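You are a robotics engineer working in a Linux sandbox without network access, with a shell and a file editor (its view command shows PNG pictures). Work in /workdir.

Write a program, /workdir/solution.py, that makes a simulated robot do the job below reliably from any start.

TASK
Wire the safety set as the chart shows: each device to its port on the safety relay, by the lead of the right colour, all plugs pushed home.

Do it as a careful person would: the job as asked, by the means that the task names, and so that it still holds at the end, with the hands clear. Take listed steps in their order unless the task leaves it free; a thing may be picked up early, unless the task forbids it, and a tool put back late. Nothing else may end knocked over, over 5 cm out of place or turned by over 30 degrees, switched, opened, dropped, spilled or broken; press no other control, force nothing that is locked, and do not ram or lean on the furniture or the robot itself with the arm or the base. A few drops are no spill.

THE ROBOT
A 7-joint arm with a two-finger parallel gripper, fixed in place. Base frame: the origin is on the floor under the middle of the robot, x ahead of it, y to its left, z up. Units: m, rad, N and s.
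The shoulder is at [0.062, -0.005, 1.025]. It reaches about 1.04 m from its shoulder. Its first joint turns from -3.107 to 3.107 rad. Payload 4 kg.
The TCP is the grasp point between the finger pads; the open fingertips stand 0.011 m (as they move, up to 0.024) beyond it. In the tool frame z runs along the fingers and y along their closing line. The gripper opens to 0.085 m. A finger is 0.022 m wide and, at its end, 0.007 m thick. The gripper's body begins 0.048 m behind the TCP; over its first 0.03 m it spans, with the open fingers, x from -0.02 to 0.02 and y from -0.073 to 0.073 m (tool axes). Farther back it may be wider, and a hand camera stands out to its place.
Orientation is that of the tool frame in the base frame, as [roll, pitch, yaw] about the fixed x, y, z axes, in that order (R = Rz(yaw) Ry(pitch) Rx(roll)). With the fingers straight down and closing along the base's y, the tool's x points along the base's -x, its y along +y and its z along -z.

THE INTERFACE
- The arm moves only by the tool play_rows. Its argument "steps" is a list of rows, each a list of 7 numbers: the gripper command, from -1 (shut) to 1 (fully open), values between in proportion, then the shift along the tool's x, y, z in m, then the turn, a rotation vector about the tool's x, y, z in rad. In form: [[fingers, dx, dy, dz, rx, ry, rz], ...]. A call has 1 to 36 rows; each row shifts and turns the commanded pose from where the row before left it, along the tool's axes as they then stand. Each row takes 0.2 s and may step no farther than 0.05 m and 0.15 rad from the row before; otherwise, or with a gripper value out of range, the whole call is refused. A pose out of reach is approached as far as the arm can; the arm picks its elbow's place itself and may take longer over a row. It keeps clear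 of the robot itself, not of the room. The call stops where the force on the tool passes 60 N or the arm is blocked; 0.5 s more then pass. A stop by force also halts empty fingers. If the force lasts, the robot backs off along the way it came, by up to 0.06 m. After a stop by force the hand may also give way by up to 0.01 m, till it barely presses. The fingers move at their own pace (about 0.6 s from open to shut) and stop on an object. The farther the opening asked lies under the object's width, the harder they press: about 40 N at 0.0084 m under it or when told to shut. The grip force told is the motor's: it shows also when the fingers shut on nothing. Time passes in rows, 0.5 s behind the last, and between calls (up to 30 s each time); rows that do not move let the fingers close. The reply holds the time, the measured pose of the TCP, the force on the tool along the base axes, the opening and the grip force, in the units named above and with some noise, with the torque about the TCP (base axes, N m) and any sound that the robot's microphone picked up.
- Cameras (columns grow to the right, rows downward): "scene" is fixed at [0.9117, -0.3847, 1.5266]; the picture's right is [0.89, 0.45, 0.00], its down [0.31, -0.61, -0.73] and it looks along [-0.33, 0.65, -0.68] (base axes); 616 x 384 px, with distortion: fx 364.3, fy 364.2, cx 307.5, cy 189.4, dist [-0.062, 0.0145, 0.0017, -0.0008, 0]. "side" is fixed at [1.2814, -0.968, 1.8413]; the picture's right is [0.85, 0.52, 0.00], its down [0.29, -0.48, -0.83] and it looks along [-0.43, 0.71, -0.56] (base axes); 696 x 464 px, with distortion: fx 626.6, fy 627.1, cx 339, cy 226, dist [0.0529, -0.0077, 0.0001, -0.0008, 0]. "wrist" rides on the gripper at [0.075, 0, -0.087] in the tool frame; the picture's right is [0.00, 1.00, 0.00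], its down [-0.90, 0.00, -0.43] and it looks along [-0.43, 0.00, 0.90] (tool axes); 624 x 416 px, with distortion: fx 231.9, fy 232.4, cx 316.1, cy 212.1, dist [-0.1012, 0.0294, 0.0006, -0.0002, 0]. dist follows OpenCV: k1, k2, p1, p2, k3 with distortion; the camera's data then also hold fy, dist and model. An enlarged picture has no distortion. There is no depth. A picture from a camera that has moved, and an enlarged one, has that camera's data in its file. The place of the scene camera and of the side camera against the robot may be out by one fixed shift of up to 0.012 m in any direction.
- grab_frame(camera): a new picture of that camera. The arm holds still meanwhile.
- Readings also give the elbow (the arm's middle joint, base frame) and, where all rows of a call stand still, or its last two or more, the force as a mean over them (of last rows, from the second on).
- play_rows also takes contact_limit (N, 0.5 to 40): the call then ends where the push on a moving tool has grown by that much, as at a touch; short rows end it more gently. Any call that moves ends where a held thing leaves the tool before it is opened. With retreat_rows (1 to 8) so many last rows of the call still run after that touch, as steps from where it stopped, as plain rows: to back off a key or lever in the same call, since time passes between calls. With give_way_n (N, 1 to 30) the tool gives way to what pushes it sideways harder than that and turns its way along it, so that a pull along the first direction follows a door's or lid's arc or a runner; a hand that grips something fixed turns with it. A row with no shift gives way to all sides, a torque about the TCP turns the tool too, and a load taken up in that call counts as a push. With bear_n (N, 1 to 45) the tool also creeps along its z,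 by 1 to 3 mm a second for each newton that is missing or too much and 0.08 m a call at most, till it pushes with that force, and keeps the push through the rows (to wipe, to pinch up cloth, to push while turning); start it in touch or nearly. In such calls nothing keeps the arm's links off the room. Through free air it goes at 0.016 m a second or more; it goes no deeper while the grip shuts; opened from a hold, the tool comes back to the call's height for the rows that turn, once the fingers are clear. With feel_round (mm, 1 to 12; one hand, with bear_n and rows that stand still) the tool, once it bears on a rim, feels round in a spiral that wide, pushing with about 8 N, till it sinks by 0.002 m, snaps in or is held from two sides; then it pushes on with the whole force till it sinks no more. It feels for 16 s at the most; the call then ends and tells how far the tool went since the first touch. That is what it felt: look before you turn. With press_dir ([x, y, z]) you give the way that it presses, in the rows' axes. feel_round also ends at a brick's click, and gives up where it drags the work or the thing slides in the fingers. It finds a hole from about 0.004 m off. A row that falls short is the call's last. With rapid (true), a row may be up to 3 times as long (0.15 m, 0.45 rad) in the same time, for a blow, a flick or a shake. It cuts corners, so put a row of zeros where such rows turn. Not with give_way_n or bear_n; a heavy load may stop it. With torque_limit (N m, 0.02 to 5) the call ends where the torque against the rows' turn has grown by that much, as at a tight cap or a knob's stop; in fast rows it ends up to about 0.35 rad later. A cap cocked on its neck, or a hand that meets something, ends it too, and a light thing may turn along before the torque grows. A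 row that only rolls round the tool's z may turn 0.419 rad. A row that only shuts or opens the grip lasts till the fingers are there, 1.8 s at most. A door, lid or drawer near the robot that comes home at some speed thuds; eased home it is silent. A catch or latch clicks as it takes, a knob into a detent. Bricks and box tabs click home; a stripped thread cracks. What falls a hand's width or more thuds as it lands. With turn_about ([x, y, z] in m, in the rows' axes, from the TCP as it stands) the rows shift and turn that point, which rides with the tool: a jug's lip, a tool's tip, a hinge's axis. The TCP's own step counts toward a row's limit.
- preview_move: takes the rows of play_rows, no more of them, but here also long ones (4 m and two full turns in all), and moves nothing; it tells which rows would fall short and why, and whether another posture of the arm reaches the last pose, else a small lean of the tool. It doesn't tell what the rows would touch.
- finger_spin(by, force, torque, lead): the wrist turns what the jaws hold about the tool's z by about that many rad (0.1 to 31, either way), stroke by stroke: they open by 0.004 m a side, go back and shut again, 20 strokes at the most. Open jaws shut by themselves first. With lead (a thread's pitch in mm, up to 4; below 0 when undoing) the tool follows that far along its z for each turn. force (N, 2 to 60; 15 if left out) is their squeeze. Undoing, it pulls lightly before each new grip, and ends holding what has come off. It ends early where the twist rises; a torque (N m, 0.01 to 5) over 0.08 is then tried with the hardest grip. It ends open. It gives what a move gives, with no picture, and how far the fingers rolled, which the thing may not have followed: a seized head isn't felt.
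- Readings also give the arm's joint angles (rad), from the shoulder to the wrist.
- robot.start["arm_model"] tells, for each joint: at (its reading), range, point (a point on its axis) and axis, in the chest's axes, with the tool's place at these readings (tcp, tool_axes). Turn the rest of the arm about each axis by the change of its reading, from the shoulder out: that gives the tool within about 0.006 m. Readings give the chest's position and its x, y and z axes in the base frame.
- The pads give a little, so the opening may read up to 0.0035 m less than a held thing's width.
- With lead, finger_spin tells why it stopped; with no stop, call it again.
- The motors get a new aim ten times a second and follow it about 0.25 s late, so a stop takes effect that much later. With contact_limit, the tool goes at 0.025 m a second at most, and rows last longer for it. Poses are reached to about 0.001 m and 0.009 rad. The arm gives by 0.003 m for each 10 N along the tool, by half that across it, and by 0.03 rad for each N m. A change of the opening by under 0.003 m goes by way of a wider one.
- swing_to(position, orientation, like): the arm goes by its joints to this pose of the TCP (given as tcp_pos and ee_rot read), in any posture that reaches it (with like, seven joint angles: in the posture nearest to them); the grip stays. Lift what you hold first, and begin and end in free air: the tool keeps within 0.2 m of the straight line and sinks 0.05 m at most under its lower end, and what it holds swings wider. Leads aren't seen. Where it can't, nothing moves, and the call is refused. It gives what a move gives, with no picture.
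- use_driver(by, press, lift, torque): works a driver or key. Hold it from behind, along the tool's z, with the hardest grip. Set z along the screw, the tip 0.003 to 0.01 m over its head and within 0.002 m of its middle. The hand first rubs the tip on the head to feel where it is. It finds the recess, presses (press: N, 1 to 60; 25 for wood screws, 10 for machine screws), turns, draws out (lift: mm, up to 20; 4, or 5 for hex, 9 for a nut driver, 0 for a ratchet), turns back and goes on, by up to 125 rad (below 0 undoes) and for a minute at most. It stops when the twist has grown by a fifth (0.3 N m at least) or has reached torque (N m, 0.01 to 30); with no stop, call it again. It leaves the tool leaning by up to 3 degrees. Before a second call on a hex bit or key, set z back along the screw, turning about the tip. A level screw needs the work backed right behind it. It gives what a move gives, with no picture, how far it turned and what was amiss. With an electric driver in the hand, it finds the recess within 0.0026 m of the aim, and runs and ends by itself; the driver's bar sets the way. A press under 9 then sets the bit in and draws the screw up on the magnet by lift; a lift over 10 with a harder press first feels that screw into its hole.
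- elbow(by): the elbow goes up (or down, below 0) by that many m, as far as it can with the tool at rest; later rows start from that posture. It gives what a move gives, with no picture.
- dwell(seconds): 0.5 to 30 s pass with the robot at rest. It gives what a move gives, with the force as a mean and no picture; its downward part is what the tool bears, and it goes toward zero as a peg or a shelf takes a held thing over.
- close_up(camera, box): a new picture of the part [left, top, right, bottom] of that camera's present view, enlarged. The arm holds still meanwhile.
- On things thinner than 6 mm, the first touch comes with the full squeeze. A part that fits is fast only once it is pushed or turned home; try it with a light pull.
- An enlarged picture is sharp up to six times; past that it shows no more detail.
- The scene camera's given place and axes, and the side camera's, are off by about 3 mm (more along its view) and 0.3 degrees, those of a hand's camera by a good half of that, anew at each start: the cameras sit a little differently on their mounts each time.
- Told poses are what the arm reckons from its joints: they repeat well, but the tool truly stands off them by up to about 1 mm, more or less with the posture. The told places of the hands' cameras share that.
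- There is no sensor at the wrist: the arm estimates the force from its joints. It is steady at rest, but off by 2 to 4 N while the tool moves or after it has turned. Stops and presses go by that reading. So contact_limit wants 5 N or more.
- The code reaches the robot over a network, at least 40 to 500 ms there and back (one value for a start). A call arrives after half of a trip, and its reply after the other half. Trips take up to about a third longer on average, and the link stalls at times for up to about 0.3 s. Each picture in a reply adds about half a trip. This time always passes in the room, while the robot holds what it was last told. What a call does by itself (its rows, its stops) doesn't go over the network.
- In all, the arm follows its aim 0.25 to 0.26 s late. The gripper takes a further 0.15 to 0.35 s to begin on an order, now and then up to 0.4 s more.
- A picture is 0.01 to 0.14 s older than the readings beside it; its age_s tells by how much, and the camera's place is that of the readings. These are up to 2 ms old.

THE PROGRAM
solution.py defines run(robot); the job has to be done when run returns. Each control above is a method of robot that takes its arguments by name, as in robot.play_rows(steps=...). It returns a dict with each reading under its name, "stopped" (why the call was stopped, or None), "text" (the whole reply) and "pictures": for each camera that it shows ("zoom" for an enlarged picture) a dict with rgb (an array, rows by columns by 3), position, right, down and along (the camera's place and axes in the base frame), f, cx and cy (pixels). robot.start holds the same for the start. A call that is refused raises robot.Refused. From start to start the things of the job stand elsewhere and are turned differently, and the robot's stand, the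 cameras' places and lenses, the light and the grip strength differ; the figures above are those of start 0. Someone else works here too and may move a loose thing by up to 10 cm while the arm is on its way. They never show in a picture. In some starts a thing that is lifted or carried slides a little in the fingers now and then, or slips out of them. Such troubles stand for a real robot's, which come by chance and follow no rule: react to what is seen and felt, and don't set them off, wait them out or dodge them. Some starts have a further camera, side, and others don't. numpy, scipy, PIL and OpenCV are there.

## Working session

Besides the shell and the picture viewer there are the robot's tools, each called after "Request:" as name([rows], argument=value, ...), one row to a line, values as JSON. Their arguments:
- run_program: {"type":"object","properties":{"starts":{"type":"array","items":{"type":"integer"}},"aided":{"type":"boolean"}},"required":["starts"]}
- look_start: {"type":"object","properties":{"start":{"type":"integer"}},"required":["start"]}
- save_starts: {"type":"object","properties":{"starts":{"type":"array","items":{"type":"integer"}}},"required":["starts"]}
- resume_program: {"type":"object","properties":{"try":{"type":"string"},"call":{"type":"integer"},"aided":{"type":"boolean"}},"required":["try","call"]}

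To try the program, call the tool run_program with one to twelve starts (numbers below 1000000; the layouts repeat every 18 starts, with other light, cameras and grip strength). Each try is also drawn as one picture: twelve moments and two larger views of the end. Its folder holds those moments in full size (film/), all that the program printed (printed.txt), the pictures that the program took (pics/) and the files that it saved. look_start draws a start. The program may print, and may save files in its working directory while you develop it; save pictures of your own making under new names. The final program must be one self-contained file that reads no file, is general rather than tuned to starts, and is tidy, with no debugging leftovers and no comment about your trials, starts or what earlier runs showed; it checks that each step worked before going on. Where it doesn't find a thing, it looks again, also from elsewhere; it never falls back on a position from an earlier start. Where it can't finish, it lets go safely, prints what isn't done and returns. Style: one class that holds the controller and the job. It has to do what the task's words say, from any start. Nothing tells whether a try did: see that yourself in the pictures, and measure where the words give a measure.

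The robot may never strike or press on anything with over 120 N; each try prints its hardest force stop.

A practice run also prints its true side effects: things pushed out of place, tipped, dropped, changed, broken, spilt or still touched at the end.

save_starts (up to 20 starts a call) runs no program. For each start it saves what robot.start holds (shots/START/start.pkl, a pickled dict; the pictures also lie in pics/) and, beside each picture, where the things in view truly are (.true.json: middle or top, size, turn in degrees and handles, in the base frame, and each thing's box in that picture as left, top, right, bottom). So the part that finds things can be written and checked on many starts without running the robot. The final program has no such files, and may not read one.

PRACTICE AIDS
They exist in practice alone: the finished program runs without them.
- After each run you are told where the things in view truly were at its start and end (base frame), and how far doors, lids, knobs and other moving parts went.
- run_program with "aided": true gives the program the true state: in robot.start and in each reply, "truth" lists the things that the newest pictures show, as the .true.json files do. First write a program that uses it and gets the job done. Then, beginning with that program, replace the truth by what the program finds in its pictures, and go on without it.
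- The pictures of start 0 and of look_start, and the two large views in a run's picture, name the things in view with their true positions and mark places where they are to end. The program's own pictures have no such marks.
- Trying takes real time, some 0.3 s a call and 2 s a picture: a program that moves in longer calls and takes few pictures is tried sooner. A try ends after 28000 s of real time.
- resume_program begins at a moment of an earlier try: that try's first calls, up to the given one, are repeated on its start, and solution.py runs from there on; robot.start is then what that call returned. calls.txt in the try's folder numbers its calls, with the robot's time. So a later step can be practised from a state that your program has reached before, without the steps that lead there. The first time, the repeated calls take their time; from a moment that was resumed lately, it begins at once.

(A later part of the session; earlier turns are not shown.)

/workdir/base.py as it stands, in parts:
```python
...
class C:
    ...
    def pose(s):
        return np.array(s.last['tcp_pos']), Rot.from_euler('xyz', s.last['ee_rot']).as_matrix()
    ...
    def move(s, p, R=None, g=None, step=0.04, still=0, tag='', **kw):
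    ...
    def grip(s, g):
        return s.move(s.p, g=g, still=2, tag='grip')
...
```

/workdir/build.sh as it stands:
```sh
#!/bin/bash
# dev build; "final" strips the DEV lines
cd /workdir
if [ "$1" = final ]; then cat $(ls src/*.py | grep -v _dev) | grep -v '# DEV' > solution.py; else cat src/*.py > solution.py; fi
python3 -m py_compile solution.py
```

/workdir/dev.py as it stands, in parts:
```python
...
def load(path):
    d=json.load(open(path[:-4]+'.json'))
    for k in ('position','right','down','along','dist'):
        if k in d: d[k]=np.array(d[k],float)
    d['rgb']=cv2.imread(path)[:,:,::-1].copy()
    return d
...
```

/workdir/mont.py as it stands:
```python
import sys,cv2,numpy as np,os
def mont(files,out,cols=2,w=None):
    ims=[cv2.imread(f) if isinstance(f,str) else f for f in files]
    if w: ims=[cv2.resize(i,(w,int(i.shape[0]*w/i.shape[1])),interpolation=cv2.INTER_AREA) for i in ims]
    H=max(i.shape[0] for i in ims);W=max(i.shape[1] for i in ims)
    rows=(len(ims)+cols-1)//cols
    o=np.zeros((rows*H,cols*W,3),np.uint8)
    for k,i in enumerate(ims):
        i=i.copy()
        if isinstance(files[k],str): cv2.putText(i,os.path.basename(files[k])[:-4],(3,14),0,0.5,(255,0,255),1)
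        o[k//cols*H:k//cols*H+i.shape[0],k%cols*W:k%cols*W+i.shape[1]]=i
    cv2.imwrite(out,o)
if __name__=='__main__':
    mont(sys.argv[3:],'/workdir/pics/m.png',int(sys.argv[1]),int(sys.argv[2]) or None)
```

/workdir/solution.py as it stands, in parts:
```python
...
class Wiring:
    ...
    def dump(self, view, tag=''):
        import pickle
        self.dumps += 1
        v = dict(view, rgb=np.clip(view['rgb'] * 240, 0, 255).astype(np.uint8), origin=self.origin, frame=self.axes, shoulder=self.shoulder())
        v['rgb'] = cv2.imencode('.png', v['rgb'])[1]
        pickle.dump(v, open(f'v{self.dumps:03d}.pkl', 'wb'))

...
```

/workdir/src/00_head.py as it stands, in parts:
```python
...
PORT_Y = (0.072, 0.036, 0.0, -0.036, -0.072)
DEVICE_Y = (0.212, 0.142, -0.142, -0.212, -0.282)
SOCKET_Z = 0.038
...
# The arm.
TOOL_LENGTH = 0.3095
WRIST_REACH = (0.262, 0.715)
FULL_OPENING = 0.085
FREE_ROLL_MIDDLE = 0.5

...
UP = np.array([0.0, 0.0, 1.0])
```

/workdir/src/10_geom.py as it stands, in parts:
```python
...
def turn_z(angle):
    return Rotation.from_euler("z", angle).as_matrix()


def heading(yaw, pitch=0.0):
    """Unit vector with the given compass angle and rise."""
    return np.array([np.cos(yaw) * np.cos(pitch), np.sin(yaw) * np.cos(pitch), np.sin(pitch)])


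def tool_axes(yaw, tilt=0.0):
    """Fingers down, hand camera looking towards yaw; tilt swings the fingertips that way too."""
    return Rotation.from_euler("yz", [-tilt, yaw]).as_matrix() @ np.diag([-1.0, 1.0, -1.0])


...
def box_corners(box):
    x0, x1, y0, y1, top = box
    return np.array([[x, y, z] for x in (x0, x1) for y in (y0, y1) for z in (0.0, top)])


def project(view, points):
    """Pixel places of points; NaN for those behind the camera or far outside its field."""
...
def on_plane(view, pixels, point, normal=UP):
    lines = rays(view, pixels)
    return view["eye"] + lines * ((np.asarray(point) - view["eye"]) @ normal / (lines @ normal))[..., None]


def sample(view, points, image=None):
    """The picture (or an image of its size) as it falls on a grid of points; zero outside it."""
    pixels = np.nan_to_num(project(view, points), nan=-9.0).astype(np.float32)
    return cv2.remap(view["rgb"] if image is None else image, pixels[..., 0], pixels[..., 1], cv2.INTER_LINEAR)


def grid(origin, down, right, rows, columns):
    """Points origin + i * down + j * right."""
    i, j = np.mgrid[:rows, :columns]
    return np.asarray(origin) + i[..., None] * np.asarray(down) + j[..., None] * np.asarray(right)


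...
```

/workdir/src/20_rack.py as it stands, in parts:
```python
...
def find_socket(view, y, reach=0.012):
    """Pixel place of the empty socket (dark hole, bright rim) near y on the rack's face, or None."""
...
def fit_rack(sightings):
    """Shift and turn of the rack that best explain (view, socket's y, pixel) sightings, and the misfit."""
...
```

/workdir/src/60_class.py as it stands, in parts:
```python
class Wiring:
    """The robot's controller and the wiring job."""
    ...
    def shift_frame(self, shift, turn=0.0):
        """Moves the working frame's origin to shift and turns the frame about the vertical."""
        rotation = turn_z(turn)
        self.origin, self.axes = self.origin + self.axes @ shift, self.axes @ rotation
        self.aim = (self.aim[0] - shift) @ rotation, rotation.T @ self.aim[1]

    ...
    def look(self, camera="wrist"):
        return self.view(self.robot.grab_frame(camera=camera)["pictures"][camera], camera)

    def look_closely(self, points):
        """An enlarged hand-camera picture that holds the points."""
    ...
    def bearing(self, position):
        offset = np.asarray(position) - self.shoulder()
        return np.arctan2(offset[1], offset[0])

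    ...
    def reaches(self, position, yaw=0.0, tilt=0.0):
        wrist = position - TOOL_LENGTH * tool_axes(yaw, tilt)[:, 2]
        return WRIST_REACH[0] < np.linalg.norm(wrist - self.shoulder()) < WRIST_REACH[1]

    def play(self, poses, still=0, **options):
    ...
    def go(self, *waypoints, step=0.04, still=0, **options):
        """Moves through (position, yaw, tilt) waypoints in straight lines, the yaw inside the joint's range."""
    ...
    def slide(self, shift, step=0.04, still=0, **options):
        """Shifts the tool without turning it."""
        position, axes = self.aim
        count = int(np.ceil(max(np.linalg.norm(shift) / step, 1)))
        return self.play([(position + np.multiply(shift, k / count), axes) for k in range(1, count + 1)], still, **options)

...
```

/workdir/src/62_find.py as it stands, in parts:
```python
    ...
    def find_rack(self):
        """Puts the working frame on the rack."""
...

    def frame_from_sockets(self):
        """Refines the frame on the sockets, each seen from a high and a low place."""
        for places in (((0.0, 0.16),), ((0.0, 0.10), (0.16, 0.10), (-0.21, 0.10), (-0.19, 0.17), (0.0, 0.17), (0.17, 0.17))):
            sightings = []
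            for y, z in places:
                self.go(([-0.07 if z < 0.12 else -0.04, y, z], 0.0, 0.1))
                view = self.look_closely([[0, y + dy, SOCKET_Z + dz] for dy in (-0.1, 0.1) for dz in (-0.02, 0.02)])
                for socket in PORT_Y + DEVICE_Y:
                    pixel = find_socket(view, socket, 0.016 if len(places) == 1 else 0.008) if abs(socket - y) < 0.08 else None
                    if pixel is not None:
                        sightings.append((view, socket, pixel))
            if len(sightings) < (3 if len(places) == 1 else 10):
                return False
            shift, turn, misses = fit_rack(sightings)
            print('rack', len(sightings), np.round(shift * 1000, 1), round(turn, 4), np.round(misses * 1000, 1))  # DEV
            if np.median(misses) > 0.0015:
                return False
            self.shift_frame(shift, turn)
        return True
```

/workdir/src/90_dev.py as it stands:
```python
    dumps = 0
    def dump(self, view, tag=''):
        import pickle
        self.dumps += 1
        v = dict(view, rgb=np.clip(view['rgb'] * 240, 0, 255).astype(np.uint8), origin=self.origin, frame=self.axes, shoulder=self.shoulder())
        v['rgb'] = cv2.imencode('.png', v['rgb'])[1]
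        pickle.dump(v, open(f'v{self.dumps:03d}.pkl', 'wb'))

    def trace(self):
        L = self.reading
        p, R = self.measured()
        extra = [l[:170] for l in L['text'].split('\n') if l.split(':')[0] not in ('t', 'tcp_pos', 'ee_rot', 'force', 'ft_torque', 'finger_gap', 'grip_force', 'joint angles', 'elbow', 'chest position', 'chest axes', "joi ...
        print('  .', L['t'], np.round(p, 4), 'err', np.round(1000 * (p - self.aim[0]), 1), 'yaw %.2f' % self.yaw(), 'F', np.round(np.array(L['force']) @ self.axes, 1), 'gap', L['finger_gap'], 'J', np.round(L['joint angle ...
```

```bash
cd /workdir; cat > dv.py <<'EOF'
import pickle, glob, os, sys, cv2, numpy as np
np.set_printoptions(precision=4, suppress=True, linewidth=200)
from solution import *
from mont import mont
def rd(n): return glob.glob(f'/workdir/runs/{n:03d}_*')[0]
def lv(run, k):
    v = pickle.load(open(f'{rd(run)}/v{k:03d}.pkl', 'rb'))
    v['rgb'] = cv2.imdecode(v['rgb'], 1).astype(np.float32) / 240
    return v
def bgr(im, text=None):
    im = np.ascontiguousarray(np.clip(im[..., ::-1] * 255, 0, 255).astype(np.uint8))
    if text is not None: cv2.putText(im, str(text), (3, 14), 0, 0.5, (255, 0, 255), 1)
    return im
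def show(ims, cols=3, w=None): mont(ims, '/workdir/pics/m.png', cols, w)
if __name__ == '__main__':
    run = int(sys.argv[1]); show([bgr(lv(run, int(k))['rgb'], k) for k in sys.argv[4:]], int(sys.argv[2]), int(sys.argv[3]) or None)
EOF
python3 dv.py 11 3 500 5 7 9 13 14 15 16 17
```

```text
(no output)
```

View /workdir/pics/m.png

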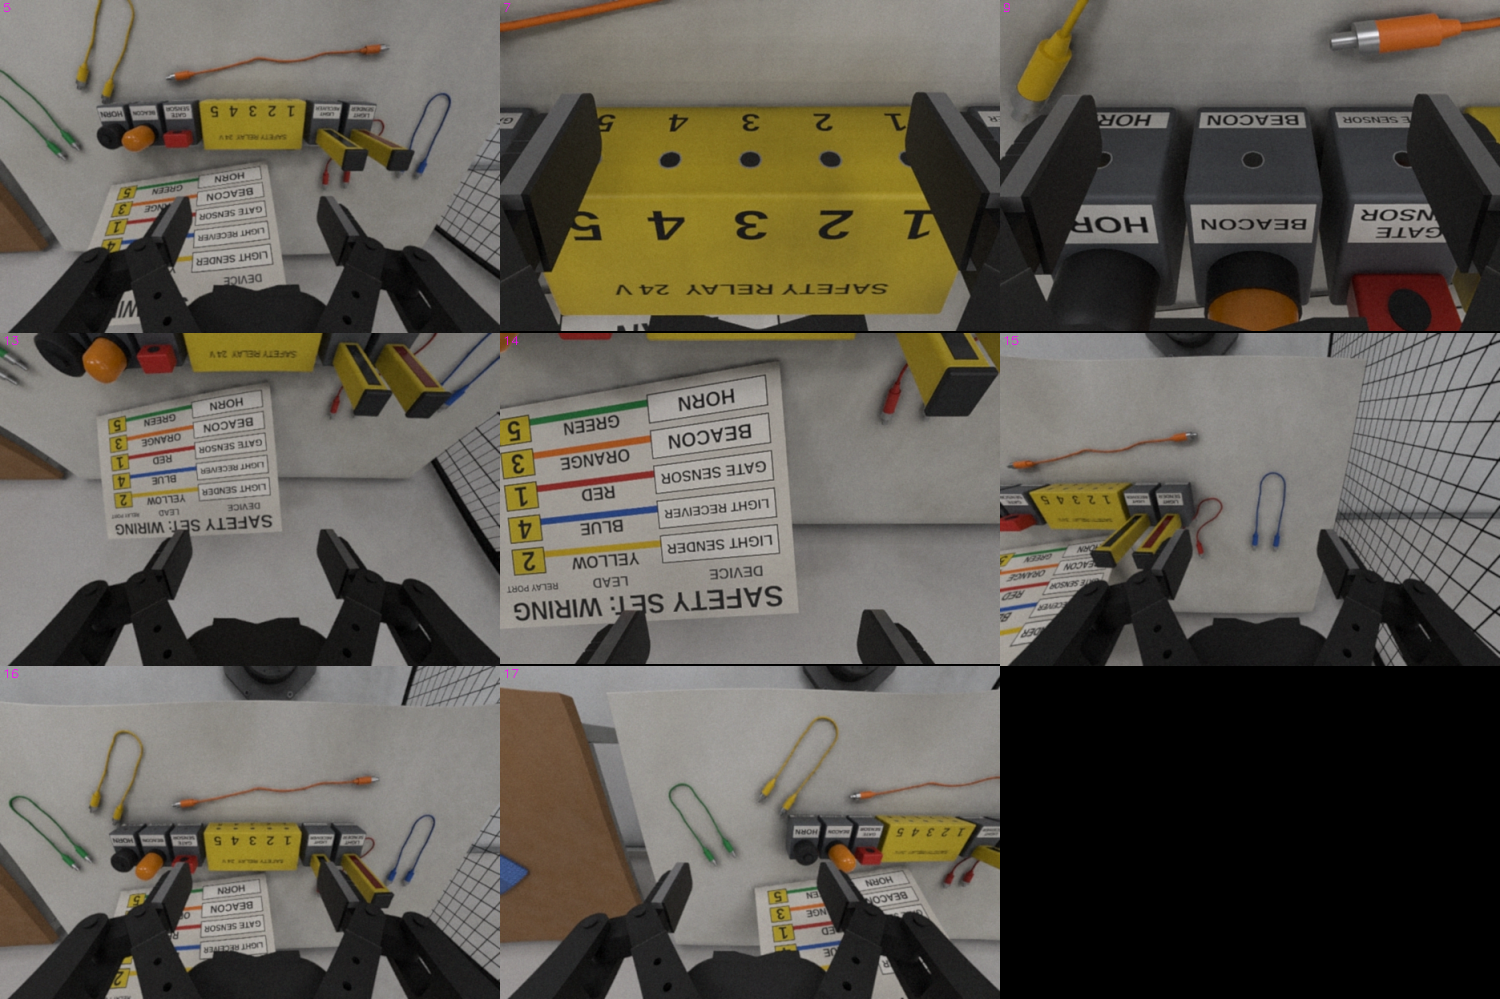

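```bash
cd /workdir; python3 - <<'EOF'
import re
s=open('src/62_find.py').read()
s=s[:s.index('    def frame_from_sockets')]
s+='''    def frame_from_sockets(self):
        """Refines the frame on the sockets, and keeps the pictures of the rack's face."""
        for places, reach in (((0.0,), 0.016), ((0.16, -0.20, 0.0), 0.008)):
            sightings, pictures = [], []
            for y in places:
                self.go(([-0.03, y, 0.14], 0.0, 0.42))
                view = self.look_closely([[0, y + dy, SOCKET_Z + dz] for dy in (-0.115, 0.115) for dz in (-0.03, 0.03)])
                pictures.append((y, view))
                found = [(view, at, find_socket(view, at, reach)) for at in PORT_Y + DEVICE_Y if abs(at - y) < 0.1]
                sightings += [s for s in found if s[2] is not None]
            if len(sightings) < 2 * len(places) + 1:
                return False
            shift, turn, misses = fit_rack(sightings)
            self.log('rack', len(sightings), np.round(shift * 1000, 1), round(turn, 4), np.round(misses * 1000, 1))  # DEV
            if np.median(misses) > 0.0015:
                return False
            self.shift_frame(shift, turn)
        self.face_views = {y: dict(view, eye=(view["eye"] - shift) @ turn_z(turn), axes=view["axes"] @ turn_z(turn))
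                           for y, view in pictures}
        return True

    def look_over(self, point):
        """Brings the hand camera over a point of the table, as nearly as the arm reaches, above all obstacles."""
        yaw, foot = self.bearing(point), np.array([*point[:2], 0.0])
        for back in np.arange(0.0, 0.6, 0.02):
            tilt = max(0.0, np.arctan2(back, 0.38) - 0.2)
            position = foot - (back - 0.075 * np.cos(tilt) - 0.087 * np.sin(tilt)) * heading(yaw) + SAFE_Z * UP
            if self.reaches(position, yaw, tilt):
                break
        self.travel(position, yaw, tilt)

    def travel(self, position, yaw, tilt=0.0):
        """Rises to the safe height, goes round the shoulder to above the position, and comes down to it."""
        here, shoulder = self.aim[0], self.shoulder()
        height = max(SAFE_Z, position[2])
        self.slide([0, 0, max(0.0, SAFE_Z - here[2])])
        return self.go(([*position[:2], height], yaw, tilt), (position, yaw, tilt))

'''
open('src/62_find.py','w').write(s)
s=open('src/60_class.py').read()
s=s.replace('''        wrist = position - TOOL_LENGTH * tool_axes(yaw, tilt)[:, 2]
        return WRIST_REACH[0] < np.linalg.norm(wrist - self.shoulder()) < WRIST_REACH[1]
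''','''        """Whether the elbow and the wrist can bend as this pose needs."""
        fingers = tool_axes(yaw, tilt)[:, 2]
        span = position - TOOL_LENGTH * fingers - self.shoulder()
        length = np.linalg.norm(span)
        if not WRIST_REACH[0] < length < WRIST_REACH[1]:
            return False
        corner = np.arccos((FOREARM ** 2 + length ** 2 - UPPER_ARM ** 2) / (2 * FOREARM * length))
        forearm = heading(np.arctan2(span[1], span[0]), np.arcsin(span[2] / length) - 0.85 * corner)
        return forearm @ fingers > np.cos(WRIST_BEND)
''')
open('src/60_class.py','w').write(s)
s=open('src/00_head.py').read()
s=s.replace("TOOL_LENGTH = 0.3095\n","UPPER_ARM, FOREARM, TOOL_LENGTH = 0.4208, 0.3144, 0.3095\n").replace("FULL_OPENING = 0.085\n","WRIST_BEND = 1.88\nFULL_OPENING = 0.085\nSAFE_Z = 0.31\n")
open('src/00_head.py','w').write(s)
s=open('src/90_dev.py').read()
s=s.replace("        print('  .',","        self.log('  .',")
s+='''    def log(self, *a):
        np.set_printoptions(precision=4, suppress=True, linewidth=250)
        with open('log.txt', 'a') as f: print(*a, file=f)

'''
open('src/90_dev.py','w').write(s)
EOF
cat > src/95_job.py <<'EOF'
    def run(self):
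        self.find_rack()
        self.log('frame', self.origin, np.degrees(np.arctan2(self.axes[1, 0], self.axes[0, 0])), self.shoulder(), 'dumps', self.dumps)
        self.travel([0.05, 0, 0.36], 0, 0.65)
        self.look()
        for x, y in ((0.0, 0.40), (-0.13, 0), (0.0, -0.44)):
            self.look_over([x, y, 0])
            self.look()


def run(robot):
    Wiring(robot).run()
EOF
./build.sh
```

```text
(no output)
```

Request:
run_program(starts=[3,8,12,15,17,14])

```text
start 3: the program ran to its end; ended at 52 s after 28 calls; force stops 0; side effects: none; picture: runs/012_start3/film.png
truly, at the start (base frame, m): yellow lead middle [0.613, 0.039, 0.743]; yellow plug middle [0.667, 0.138, 0.748], turned -43.0 degrees; yellow plug middle [0.708, 0.1, 0.748], turned -43.0 degrees; blue lead middle [0.11, 0.664, 0.743]; blue plug middle [0.137, 0.773, 0.748], turned -28.0 degrees; blue plug middle [0.186, 0.747, 0.748], turned -28.0 degrees; red lead middle [0.288, 0.655, 0.743]; red plug middle [0.328, 0.761, 0.748], turned -35.0 degrees; red plug middle [0.373, 0.729, 0.748], turned -35.0 degrees; orange lead middle [0.444, 0.32, 0.743]; orange plug middle [0.302, 0.455, 0.748], turned -139.0 degrees; orange plug middle [0.587, 0.186, 0.748], turned 52.0 degrees; green lead middle [0.889, 0.049, 0.743]; green plug middle [0.885, 0.162, 0.748], turned -12.0 degrees; green plug middle [0.939, 0.151, 0.748], turned -12.0 degrees
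truly, at the end (base frame, m): yellow lead middle [0.613, 0.039, 0.743]; yellow plug middle [0.667, 0.138, 0.748], turned -43.0 degrees; yellow plug middle [0.708, 0.1, 0.748], turned -43.0 degrees; blue lead middle [0.11, 0.664, 0.743]; blue plug middle [0.137, 0.773, 0.748], turned -28.0 degrees; blue plug middle [0.186, 0.747, 0.748], turned -28.0 degrees; red lead middle [0.288, 0.655, 0.743]; red plug middle [0.373, 0.729, 0.748], turned -35.0 degrees; orange lead middle [0.444, 0.32, 0.743]; orange plug middle [0.302, 0.455, 0.748], turned -139.0 degrees; orange plug middle [0.587, 0.186, 0.748], turned 52.0 degrees; green lead middle [0.889, 0.049, 0.743]; green plug middle [0.885, 0.162, 0.748], turned -12.0 degrees; green plug middle [0.939, 0.151, 0.748], turned -12.0 degrees

start 8: the program ran to its end; ended at 46 s after 28 calls; force stops 0; side effects: none; picture: runs/012_start8/film.png
truly, at the start (base frame, m): yellow lead middle [0.801, 0.065, 0.743]; yellow plug middle [0.795, 0.178, 0.748], turned -12.0 degrees; yellow plug middle [0.849, 0.167, 0.748], turned -12.0 degrees; blue lead middle [0.199, 0.694, 0.743]; blue plug middle [0.265, 0.786, 0.748], turned -50.0 degrees; blue plug middle [0.301, 0.743, 0.748], turned -50.0 degrees; red lead middle [0.363, 0.568, 0.747]; red plug middle [0.399, 0.605, 0.748], turned -8.0 degrees; red plug middle [0.454, 0.597, 0.748], turned -8.0 degrees; orange lead middle [0.398, 0.266, 0.743]; orange plug middle [0.258, 0.403, 0.748], turned -139.0 degrees; orange plug middle [0.54, 0.131, 0.748], turned 51.0 degrees; green lead middle [0.805, -0.013, 0.745]; green plug middle [0.875, 0.076, 0.748], turned -53.0 degrees; green plug middle [0.91, 0.032, 0.748], turned -52.0 degrees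; wiring chart middle [0.697, 0.471, 0.873], turned -52.0 degrees
truly, at the end (base frame, m): yellow lead middle [0.801, 0.065, 0.743]; yellow plug middle [0.795, 0.178, 0.748], turned -12.0 degrees; yellow plug middle [0.849, 0.167, 0.748], turned -12.0 degrees; blue lead middle [0.199, 0.694, 0.743]; blue plug middle [0.265, 0.786, 0.748], turned -50.0 degrees; blue plug middle [0.301, 0.743, 0.748], turned -50.0 degrees; red lead middle [0.363, 0.568, 0.747]; red plug middle [0.399, 0.605, 0.748], turned -8.0 degrees; red plug middle [0.454, 0.597, 0.748], turned -8.0 degrees; orange lead middle [0.398, 0.266, 0.743]; orange plug middle [0.258, 0.403, 0.748], turned -139.0 degrees; orange plug middle [0.54, 0.131, 0.748], turned 51.0 degrees; green lead middle [0.805, -0.013, 0.745]; green plug middle [0.875, 0.076, 0.748], turned -53.0 degrees; green plug middle [0.91, 0.032, 0.748], turned -52.0 degrees

start 12: the program ran to its end; ended at 49 s after 28 calls; force stops 0; side effects: none; picture: runs/012_start12/film.png
truly, at the start (base frame, m): yellow lead middle [0.624, 0.196, 0.743]; yellow plug middle [0.699, 0.281, 0.748], turned -56.0 degrees; yellow plug middle [0.73, 0.235, 0.748], turned -56.0 degrees; blue lead middle [-0.006, 0.674, 0.743]; blue plug middle [0.036, 0.779, 0.748], turned -36.0 degrees; blue plug middle [0.081, 0.747, 0.748], turned -36.0 degrees; red lead middle [0.192, 0.714, 0.743]; red plug middle [0.225, 0.823, 0.748], turned -31.0 degrees; red plug middle [0.273, 0.794, 0.748], turned -31.0 degrees; orange lead middle [0.301, 0.425, 0.743]; orange plug middle [0.193, 0.589, 0.748], turned -152.0 degrees; orange plug middle [0.41, 0.263, 0.748], turned 39.0 degrees; green lead middle [0.723, 0.093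, 0.743]; green plug middle [0.772, 0.196, 0.748], turned -40.0 degrees; green plug middle [0.815, 0.16, 0.748], turned -40.0 degrees
truly, at the end (base frame, m): yellow lead middle [0.624, 0.196, 0.743]; yellow plug middle [0.699, 0.281, 0.748], turned -56.0 degrees; yellow plug middle [0.73, 0.235, 0.748], turned -56.0 degrees; blue lead middle [-0.006, 0.674, 0.743]; blue plug middle [0.036, 0.779, 0.748], turned -36.0 degrees; blue plug middle [0.081, 0.747, 0.748], turned -36.0 degrees; red lead middle [0.192, 0.714, 0.743]; red plug middle [0.225, 0.823, 0.748], turned -31.0 degrees; red plug middle [0.273, 0.794, 0.748], turned -31.0 degrees; orange lead middle [0.301, 0.425, 0.743]; orange plug middle [0.193, 0.589, 0.748], turned -152.0 degrees; orange plug middle [0.41, 0.263, 0.748], turned 39.0 degrees; green lead middle [0.723, 0.093, 0.743]; green plug middle [0.772, 0.196, 0.748], turned -40.0 degrees; green plug middle [0.815, 0.16, 0.748], turned -40.0 degrees

start 15: the program ran to its end; ended at 49 s after 28 calls; force stops 0; side effects: none; picture: runs/012_start15/film.png
truly, at the start (base frame, m): yellow lead middle [0.769, 0.214, 0.745]; yellow plug middle [0.755, 0.321, 0.748], turned -47.0 degrees; yellow plug middle [0.793, 0.281, 0.748], turned -47.0 degrees; blue lead middle [0.146, 0.703, 0.743]; blue plug middle [0.251, 0.746, 0.748], turned -82.0 degrees; blue plug middle [0.259, 0.691, 0.748], turned -82.0 degrees; red lead middle [0.279, 0.628, 0.743]; red plug middle [0.352, 0.713, 0.748], turned -55.0 degrees; red plug middle [0.384, 0.668, 0.748], turned -55.0 degrees; orange lead middle [0.467, 0.245, 0.743]; orange plug middle [0.313, 0.366, 0.748], turned -133.0 degrees; orange plug middle [0.623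, 0.127, 0.748], turned 58.0 degrees; green lead middle [0.735, -0.039, 0.743]; green plug middle [0.821, 0.035, 0.748], turned -64.0 degrees; green plug middle [0.846, -0.015, 0.748], turned -64.0 degrees
truly, at the end (base frame, m): yellow lead middle [0.769, 0.214, 0.745]; yellow plug middle [0.755, 0.321, 0.748], turned -47.0 degrees; yellow plug middle [0.793, 0.281, 0.748], turned -47.0 degrees; blue lead middle [0.146, 0.703, 0.743]; blue plug middle [0.251, 0.746, 0.748], turned -82.0 degrees; blue plug middle [0.259, 0.691, 0.748], turned -82.0 degrees; red lead middle [0.279, 0.628, 0.743]; red plug middle [0.352, 0.713, 0.748], turned -55.0 degrees; red plug middle [0.384, 0.668, 0.748], turned -55.0 degrees; orange lead middle [0.467, 0.245, 0.743]; orange plug middle [0.313, 0.366, 0.748], turned -133.0 degrees; orange plug middle [0.623, 0.127, 0.748], turned 58.0 degrees; green lead middle [0.735, -0.039, 0.743]; green plug middle [0.821, 0.035, 0.748], turned -64.0 degrees; green plug middle [0.846, -0.015, 0.748], turned -64.0 degrees

start 17: the program ran to its end; ended at 50 s after 28 calls; force stops 0; side effects: none; picture: runs/012_start17/film.png
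truly, at the start (base frame, m): yellow lead middle [0.556, -0.387, 0.743]; yellow plug middle [0.669, -0.386, 0.748], turned -104.0 degrees; yellow plug middle [0.656, -0.439, 0.748], turned -104.0 degrees; blue lead middle [0.571, 0.364, 0.743]; blue plug middle [0.667, 0.423, 0.748], turned -73.0 degrees; blue plug middle [0.684, 0.37, 0.748], turned -73.0 degrees; red lead middle [0.577, 0.289, 0.743]; red plug middle [0.687, 0.317, 0.748], turned -90.0 degrees; red plug middle [0.686, 0.261, 0.748], turned -91.0 degrees; orange lead middle [0.386, -0.035, 0.743]; orange plug middle [0.445, 0.152, 0.748], turned 158.0 degrees; orange plug middle [0.33, -0.222, 0.748], turned -12.0 degrees; green lead middle [0.517, -0.5, 0.743]; green plug middle [0.624, -0.536, 0.748], turned -123.0 degrees; green plug middle [0.594, -0.582, 0.748], turned -123.0 degrees; wiring chart middle [0.789, -0.096, 0.873], turned -89.0 degrees
truly, at the end (base frame, m): yellow lead middle [0.556, -0.387, 0.743]; yellow plug middle [0.669, -0.386, 0.748], turned -104.0 degrees; yellow plug middle [0.656, -0.439, 0.748], turned -104.0 degrees; blue lead middle [0.571, 0.364, 0.743]; blue plug middle [0.667, 0.423, 0.748], turned -73.0 degrees; red lead middle [0.577, 0.289, 0.743]; red plug middle [0.686, 0.261, 0.748], turned -91.0 degrees; orange lead middle [0.386, -0.035, 0.743]; orange plug middle [0.445, 0.152, 0.748], turned 158.0 degrees; orange plug middle [0.33, -0.222, 0.748], turned -12.0 degrees; green lead middle [0.517, -0.5, 0.743]; green plug middle [0.624, -0.536, 0.748], turned -123.0 degrees; green plug middle [0.594, -0.582, 0.748], turned -123.0 degrees

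start 14: the program ran to its end; ended at 56 s after 28 calls; force stops 0; side effects: none; picture: runs/012_start14/film.png
truly, at the start (base frame, m): yellow lead middle [0.647, 0.049, 0.743]; yellow plug middle [0.692, 0.152, 0.748], turned -38.0 degrees; yellow plug middle [0.736, 0.118, 0.748], turned -38.0 degrees; blue lead middle [0.032, 0.653, 0.743]; blue plug middle [0.127, 0.715, 0.748], turned -71.0 degrees; blue plug middle [0.145, 0.662, 0.748], turned -71.0 degrees; red lead middle [0.151, 0.445, 0.743]; red plug middle [0.143, 0.558, 0.748], turned -10.0 degrees; red plug middle [0.197, 0.548, 0.748], turned -10.0 degrees; orange lead middle [0.307, 0.302, 0.743]; orange plug middle [0.143, 0.409, 0.748], turned -128.0 degrees; orange plug middle [0.472, 0.197, 0.748], turned 62.0 degrees; green lead middle [0.662, -0.109, 0.743]; green plug middle [0.685, 0.002, 0.748], turned -26.0 degrees; green plug middle [0.734, -0.023, 0.748], turned -26.0 degrees
truly, at the end (base frame, m): yellow lead middle [0.647, 0.049, 0.743]; yellow plug middle [0.692, 0.152, 0.748], turned -38.0 degrees; yellow plug middle [0.736, 0.118, 0.748], turned -38.0 degrees; blue lead middle [0.032, 0.653, 0.743]; blue plug middle [0.127, 0.715, 0.748], turned -71.0 degrees; blue plug middle [0.145, 0.662, 0.748], turned -71.0 degrees; red lead middle [0.151, 0.445, 0.743]; red plug middle [0.143, 0.558, 0.748], turned -10.0 degrees; red plug middle [0.197, 0.548, 0.748], turned -10.0 degrees; orange lead middle [0.307, 0.302, 0.743]; orange plug middle [0.143, 0.409, 0.748], turned -128.0 degrees; orange plug middle [0.472, 0.197, 0.748], turned 62.0 degrees; green lead middle [0.662, -0.109, 0.743]; green plug middle [0.685, 0.002, 0.748], turned -26.0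 degrees; green plug middle [0.734, -0.023, 0.748], turned -26.0 degrees; wiring chart middle [0.755, 0.423, 0.873], turned -58.0 degrees
```

```bash
cd /workdir; for d in $(ls -d runs/* | tail -6); do echo $d; grep -h "rack\|frame\|reach" $d/log.txt | cut -c1-200; done
```

```text
runs/012_start12
rack 5 [ 1.6 -0.8 -3.9] -0.0048 [0.1 0.1 0.  0.1 0.1]
rack 11 [ 0.6  0.3 -0.8] 0.0048 [0.7 0.3 0.3 0.2 1.8 3.4 0.3 0.2 0.3 0.5 0.8]
frame [0.3801 0.4705 0.7393] 45.00022157472518 [-0.559  -0.1063  0.2855] dumps 9
runs/012_start14
rack 5 [ 4.8  1.  -8.8] -0.0031 [0.1 0.1 0.1 0.1 0.1]
rack 11 [ 0.3  0.3 -0.3] 0.004 [1.  0.5 0.8 0.4 2.1 3.5 0.1 0.1 0.1 0.2 0.6]
frame [0.4159 0.3658 0.7374] 45.054230299889284 [-0.5103 -0.007   0.2874] dumps 9
runs/012_start15
rack 5 [ 0.7  0.  -4.2] 0.0019 [0.  0.1 0.1 0.1 0. ]
rack 11 [ 1.   0.4 -0.9] -0.0007 [0.4 0.3 0.3 0.3 1.8 3.2 0.1 0.4 0.4 0.6 0.9]
frame [0.4842 0.3628 0.7414] 45.07396219905775 [-0.5564  0.0442  0.2834] dumps 9
runs/012_start17
rack 5 [ 1.3  1.3 -6.9] -0.0016 [0.  0.1 0.1 0.1 0.1]
rack 11 [ 0.6  0.2 -0.9] 0.0035 [0.8 0.3 0.5 0.1 1.7 2.8 0.2 0.1 0.2 0.4 0.6]
frame [ 0.5025 -0.0375  0.7387] 0.1125259233121691 [-0.4423  0.0383  0.2859] dumps 9
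runs/012_start3
rack 5 [ 1.2  1.2 -5.7] -0.015 [0.  0.1 0.  0.1 0.1]
rack 11 [ 0.4 -0.  -0.5] 0.0044 [0.5 0.3 0.2 0.4 1.9 3.4 0.2 0.2 0.5 0.6 0.8]
frame [0.4499 0.3959 0.7391] 45.10045501735306 [-0.5554 -0.003   0.2856] dumps 9
runs/012_start8
rack 5 [ 3.3 -0.9 -7.6] 0.0033 [0.  0.1 0.1 0.  0.1]
rack 11 [ 0.3  0.7 -0.6] -0.0008 [0.7 0.2 0.5 0.1 1.6 2.9 0.2 0.1 0.2 0.5 0.5]
frame [0.451  0.3287 0.7383] 45.14507841289461 [-0.5087  0.0454  0.2864] dumps 9
```

```bash
cd /workdir; sed -i "s#^def rd(n).*#def rd(n): return '/workdir/runs/%03d_start%d' % n if isinstance(n, tuple) else glob.glob(f'/workdir/runs/{n:03d}_*')[0]#; s#run = int(sys.argv\[1\]);#run = eval(sys.argv[1]);#" dv.py; cat > t2.py <<'EOF'
from dv import *
ims=[]
for s in (3,8,12,14,15,17):
    out=[]
    for k,y0 in ((7,0.16),(8,-0.2),(9,0)):
        v=lv((12,s),k)
        for y in PORT_Y+DEVICE_Y:
            if abs(y-y0)<0.1:
                px=find_socket(v,y,0.008); p=on_plane(v,px,[0,0,0],np.array([1.,0,0])); out.append(round(p[1]*1000,1))
    print(s,*out)
    step=0.002
    G=grid([0.32,0.72,0.004],[-step,0,0],[0,-step,0],340,720)
    im=np.zeros((340,720,3),np.float32)
    for k,(a,b) in ((11,(0,250)),(12,(250,470)),(13,(470,720))):
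        im[:,a:b]=sample(lv((12,s),k),G)[:,a:b]
    ims.append(bgr(im,s))
show(ims,2)
EOF
python3 t2.py
```

```text
3 71.5 212.0 141.7 -142.0 -210.0 -277.5 71.7 35.7 -0.5 -36.5 -72.5
8 72.3 212.3 142.3 -141.5 -209.8 -278.3 72.8 36.5 0.5 -35.7 -71.7
12 71.7 212.5 142.0 -142.3 -209.7 -277.0 72.0 36.0 0.0 -36.0 -72.0
14 71.3 212.0 141.5 -141.8 -209.5 -277.3 72.2 36.2 0.2 -35.8 -72.0
15 72.7 212.0 142.3 -141.8 -209.8 -277.8 71.7 35.7 -0.0 -36.0 -72.0
17 71.5 212.0 141.7 -142.3 -210.0 -278.0 72.0 36.0 0.0 -36.0 -72.0
```

View /workdir/pics/m.png

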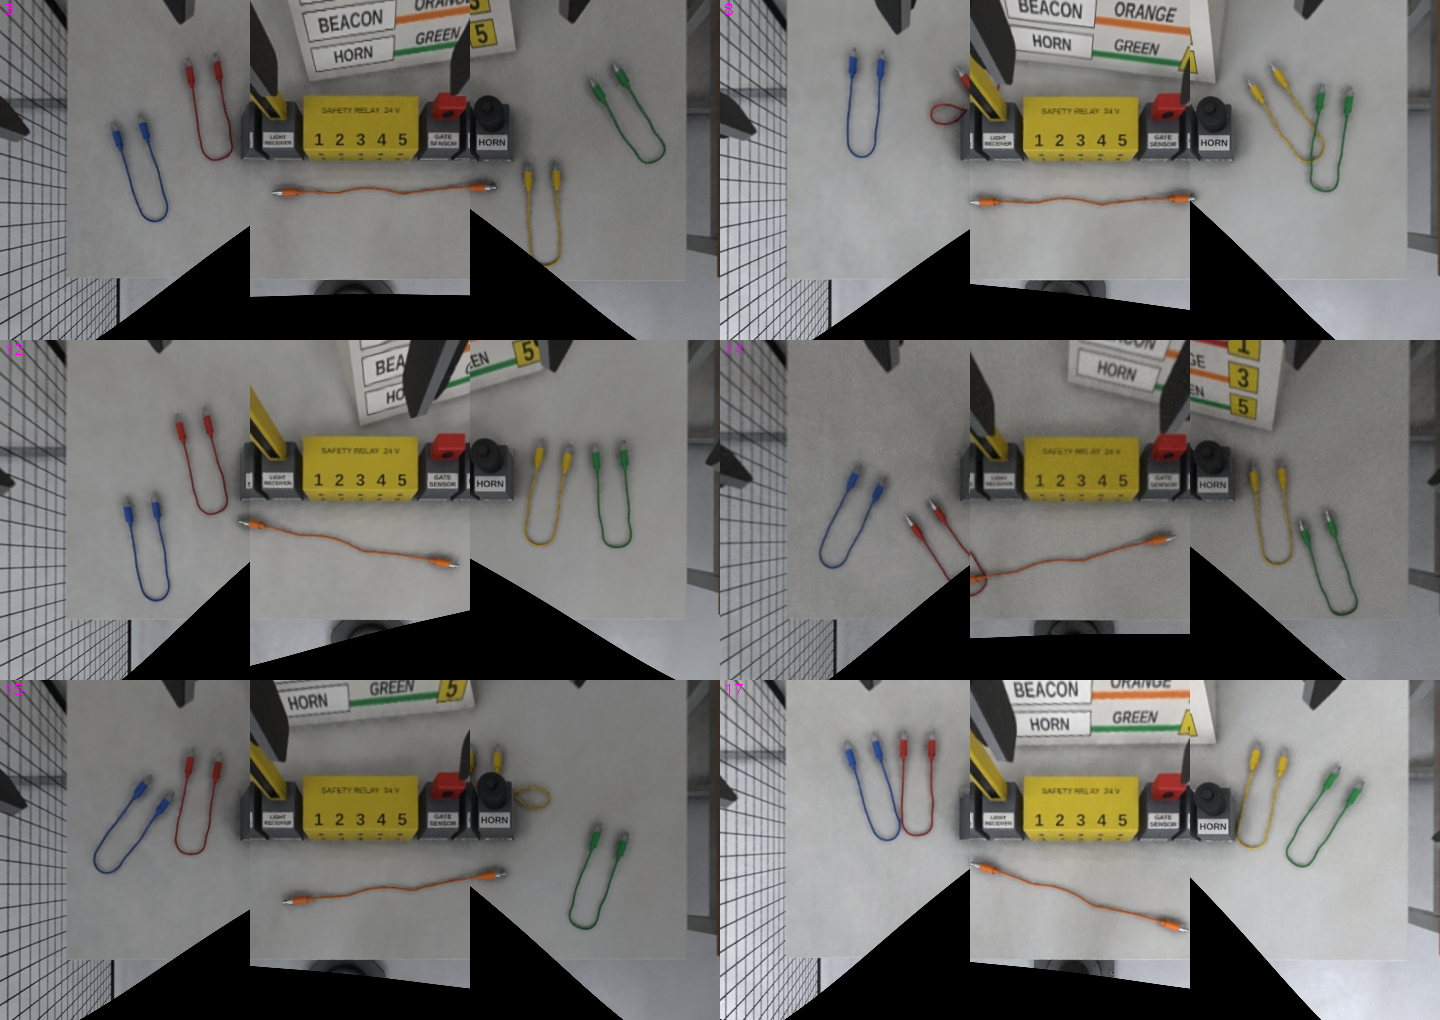

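```bash
cd /workdir; sed -i 's/-0.142, -0.212, -0.282/-0.142, -0.210, -0.278/' src/00_head.py
cat base.py > solution.py; cat >> solution.py <<'EOF'

def run(robot):
    c = C(robot)
    cam = robot.start['pictures']['scene']
    P = np.array([0.42, -0.05, 1.0])
    los = P - cam['position']; los /= np.linalg.norm(los)
    right = np.cross(los, [0, 0, 1]); right /= np.linalg.norm(right)
    down = np.cross(los, right)
    q = P - 0.07 * down - cam['position']
    u, v = cam['cx'] + cam['f'] * (q @ cam['right']) / (q @ cam['along']), cam['cy'] + cam['f'] * (q @ cam['down']) / (q @ cam['along'])
    out = []
    for x, gs in ((-los, (0.028, 0.012)), (-right, (0.028,))):
        R = np.array([x, np.cross(down, x), down]).T
        c.move(P, R)
        for g in gs:
            c.grip(2 * g / 0.085 - 1)
            r = robot.close_up(camera='scene', box=[int(u - 100), int(max(v - 66, 0)), int(u + 100), int(max(v - 66, 0) + 133)])
            out.append((c.pose(), r['pictures']['zoom']))
    pickle.dump(out, open('g.pkl', 'wb'))
EOF
```

```text
(no output)
```

Request:
run_program(starts=[1])

```text
start 1: the program ran to its end; ended at 13 s after 8 calls; force stops 0; side effects: none; picture: runs/013_start1/film.png
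truly, at the start (base frame, m): yellow lead middle [0.418, -0.279, 0.743]; yellow plug middle [0.531, -0.274, 0.748], turned -102.0 degrees; yellow plug middle [0.519, -0.328, 0.748], turned -102.0 degrees; blue lead middle [0.38, 0.488, 0.743]; blue plug middle [0.493, 0.484, 0.748], turned -106.0 degrees; blue plug middle [0.478, 0.431, 0.748], turned -106.0 degrees; red lead middle [0.531, 0.398, 0.743]; red plug middle [0.644, 0.425, 0.748], turned -103.0 degrees; red plug middle [0.631, 0.371, 0.748], turned -103.0 degrees; orange lead middle [0.388, 0.097, 0.743]; orange plug middle [0.397, 0.293, 0.748], turned 172.0 degrees; orange plug middle [0.382, -0.098, 0.748], turned 3.0 degrees; green lead middle [0.445, -0.492, 0.743]; green plug middle [0.535, -0.423, 0.748], turned -67.0 degrees; green plug middle [0.557, -0.474, 0.748], turned -67.0 degrees
truly, at the end (base frame, m): yellow lead middle [0.418, -0.279, 0.743]; yellow plug middle [0.531, -0.274, 0.748], turned -102.0 degrees; yellow plug middle [0.519, -0.328, 0.748], turned -102.0 degrees; blue lead middle [0.38, 0.488, 0.743]; blue plug middle [0.493, 0.484, 0.748], turned -106.0 degrees; blue plug middle [0.478, 0.431, 0.748], turned -106.0 degrees; red lead middle [0.531, 0.398, 0.743]; red plug middle [0.644, 0.425, 0.748], turned -103.0 degrees; red plug middle [0.631, 0.371, 0.748], turned -103.0 degrees; orange lead middle [0.388, 0.097, 0.743]; orange plug middle [0.397, 0.293, 0.748], turned 172.0 degrees; orange plug middle [0.382, -0.098, 0.748], turned 3.0 degrees; green lead middle [0.445, -0.492, 0.743]; green plug middle [0.535, -0.423, 0.748], turned -67.0 degrees; green plug middle [0.557, -0.474, 0.748], turned -67.0 degrees; wiring chart middle [0.777, -0.079, 0.873], turned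 -94.0 degrees
 2.3 [ 0.4198 -0.0502  1.0005] err [-0.2 -0.2  0.5] [6. 2. 1.] F [0.8, -3.2, -1.2] gap 0.0852 0.0  J [-0.513, 0.915, -1.377, 1.492, 0.85, 2.049, 3.067] E 1.287
grip 4.4 [ 0.4197 -0.0501  1.0001] err [-0.3 -0.1  0.1] [2. 4. 2.] F [-0.3, -2.7, -2.2] gap 0.0279 0.0  J [-0.51, 0.915, -1.372, 1.494, 0.85, 2.049, 3.065] E 1.2872 mean force: [-0.24, -2.67, -2.32]
grip 6.7 [ 0.4197 -0.0501  1.0001] err [-0.3 -0.1  0.1] [2. 4. 2.] F [0.0, -2.5, -2.4] gap 0.012 0.0  J [-0.51, 0.915, -1.372, 1.494, 0.85, 2.049, 3.065] E 1.2872 mean force: [-0.32, -2.47, -2.31]
 10.3 [ 0.4195 -0.05    1.0003] err [-0.5  0.   0.3] [ 3.  0. -3.] F [-0.3, -0.1, -1.2] gap 0.012 0.0  J [-0.356, 0.653, -0.862, 1.501, 0.637, 1.798, 1.787] E 1.3618
grip 12.1 [ 0.4196 -0.05    1.0004] err [-0.4  0.   0.4] [ 6.  0. -1.] F [0.0, 0.1, -1.0] gap 0.0279 0.1  J [-0.358, 0.653, -0.864, 1.501, 0.637, 1.796, 1.789] E 1.3618 mean force: [-0.07, 0.14, -1.19]
```

```bash
cd /workdir; ./build.sh; cat > t3.py <<'EOF'
from dv import *
out=pickle.load(open(rd(13)+'/g.pkl','rb'))
ims=[]
for k,((p,R),z) in enumerate(out):
    v=dict(f=z['f'],cx=z['cx'],cy=z['cy'],eye=z['position'],axes=np.array([z['right'],z['down'],z['along']]),rgb=(z['rgb']/255.)**0.6)
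    ax=R[:,1] if k<2 else R[:,0]
    st=0.0004
    G=grid(p-0.2*R[:,2]-0.11*ax,st*R[:,2],st*ax,600,550)
    im=bgr(sample(v,G))
    for a in range(-100,101,20):
        x=int((a/1000+0.11)/st); cv2.line(im,(x,0),(x,600),(0,200,0) if a else (0,0,255),1); cv2.putText(im,str(a),(x+2,595),0,0.4,(255,0,0))
    for a in range(-180,41,20):
        y=int((a/1000+0.2)/st); cv2.line(im,(0,y),(550,y),(0,200,0) if a else (0,0,255),1); cv2.putText(im,str(a),(2,y-2),0,0.4,(255,0,0))
    ims.append(im)
show(ims,3)
EOF
python3 t3.py
```

```text
(no output)
```

View /workdir/pics/m.png

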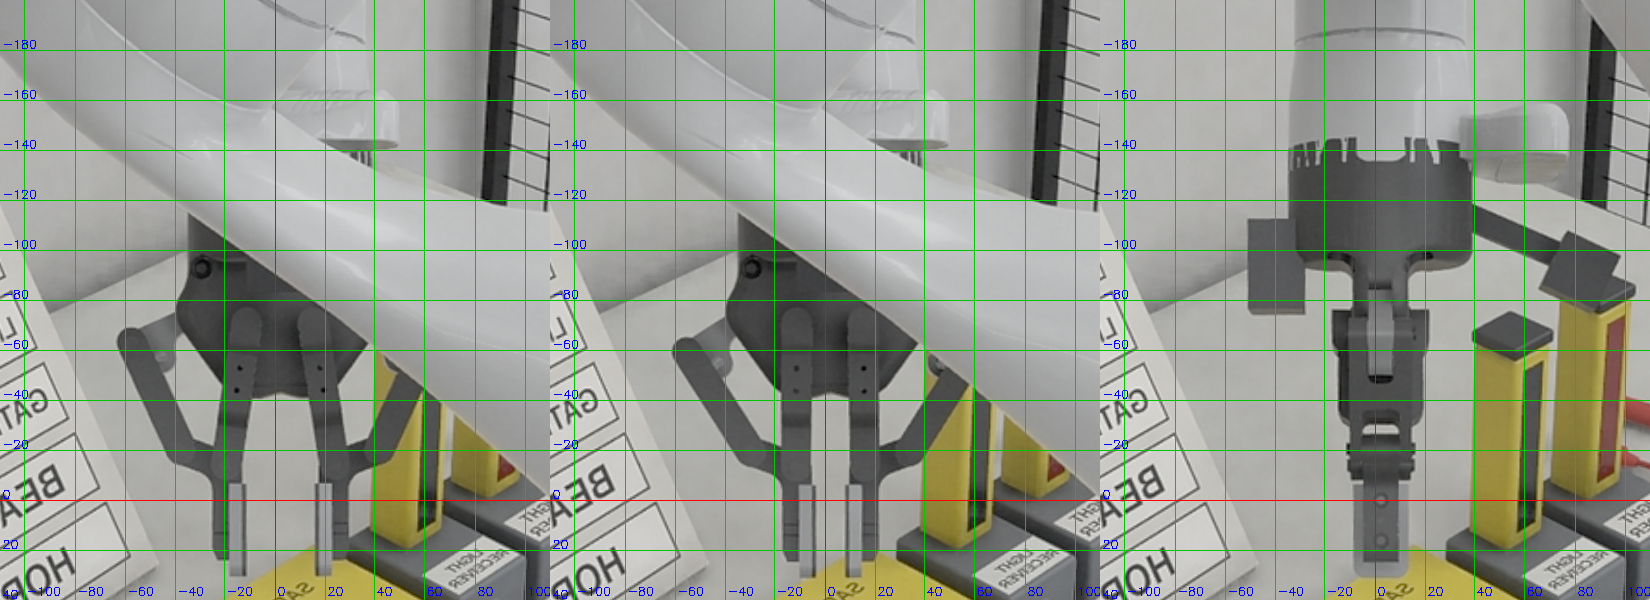

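```bash
cd /workdir; cat > t4.py <<'EOF'
from dv import *
B=((0.0, 0.094, -0.1, 0.1, 0.060),(0.0, 0.084, 0.112, 0.242, 0.060),(0.0, 0.084, -0.308, -0.112, 0.060),
   (0.050, 0.080, 0.126, 0.158, 0.170),(0.050, 0.080, 0.196, 0.228, 0.170),(0.046, 0.080, -0.164, -0.12, 0.09),(0.040, 0.080, -0.230, -0.19, 0.12),(0.035, 0.084, -0.303, -0.253, 0.10))
ims=[]
for s,k in ((12,11),(12,12),(12,13),(12,10)):
    v=lv((12,s),k); im=cv2.resize(bgr(v['rgb']**0.7),None,fx=3,fy=3,interpolation=cv2.INTER_CUBIC)
    for b in B:
        c=box_corners(b); p=(project(v,c)+0.5)*3-0.5
        for i in range(8):
            for j in range(i):
                if (c[i]!=c[j]).sum()==1 and max(c[i,2],c[j,2])>0 and np.isfinite(p[[i,j]]).all(): cv2.line(im,tuple(p[i].astype(int)),tuple(p[j].astype(int)),(255,255,0),1)
    c=(project(v,np.array([0.06,{11:0.17,12:0,13:-0.2,10:0.0}[k],0.08]))*3).astype(int)
    w,h=(300,200) if k in (11,13) else (600,200)
    ims.append(im[max(0,c[1]-h):c[1]+h,max(0,c[0]-w):c[0]+w])
show([np.hstack([ims[0],ims[2]]),ims[1],ims[3]],1)
EOF
python3 t4.py
```

```text
(no output)
```

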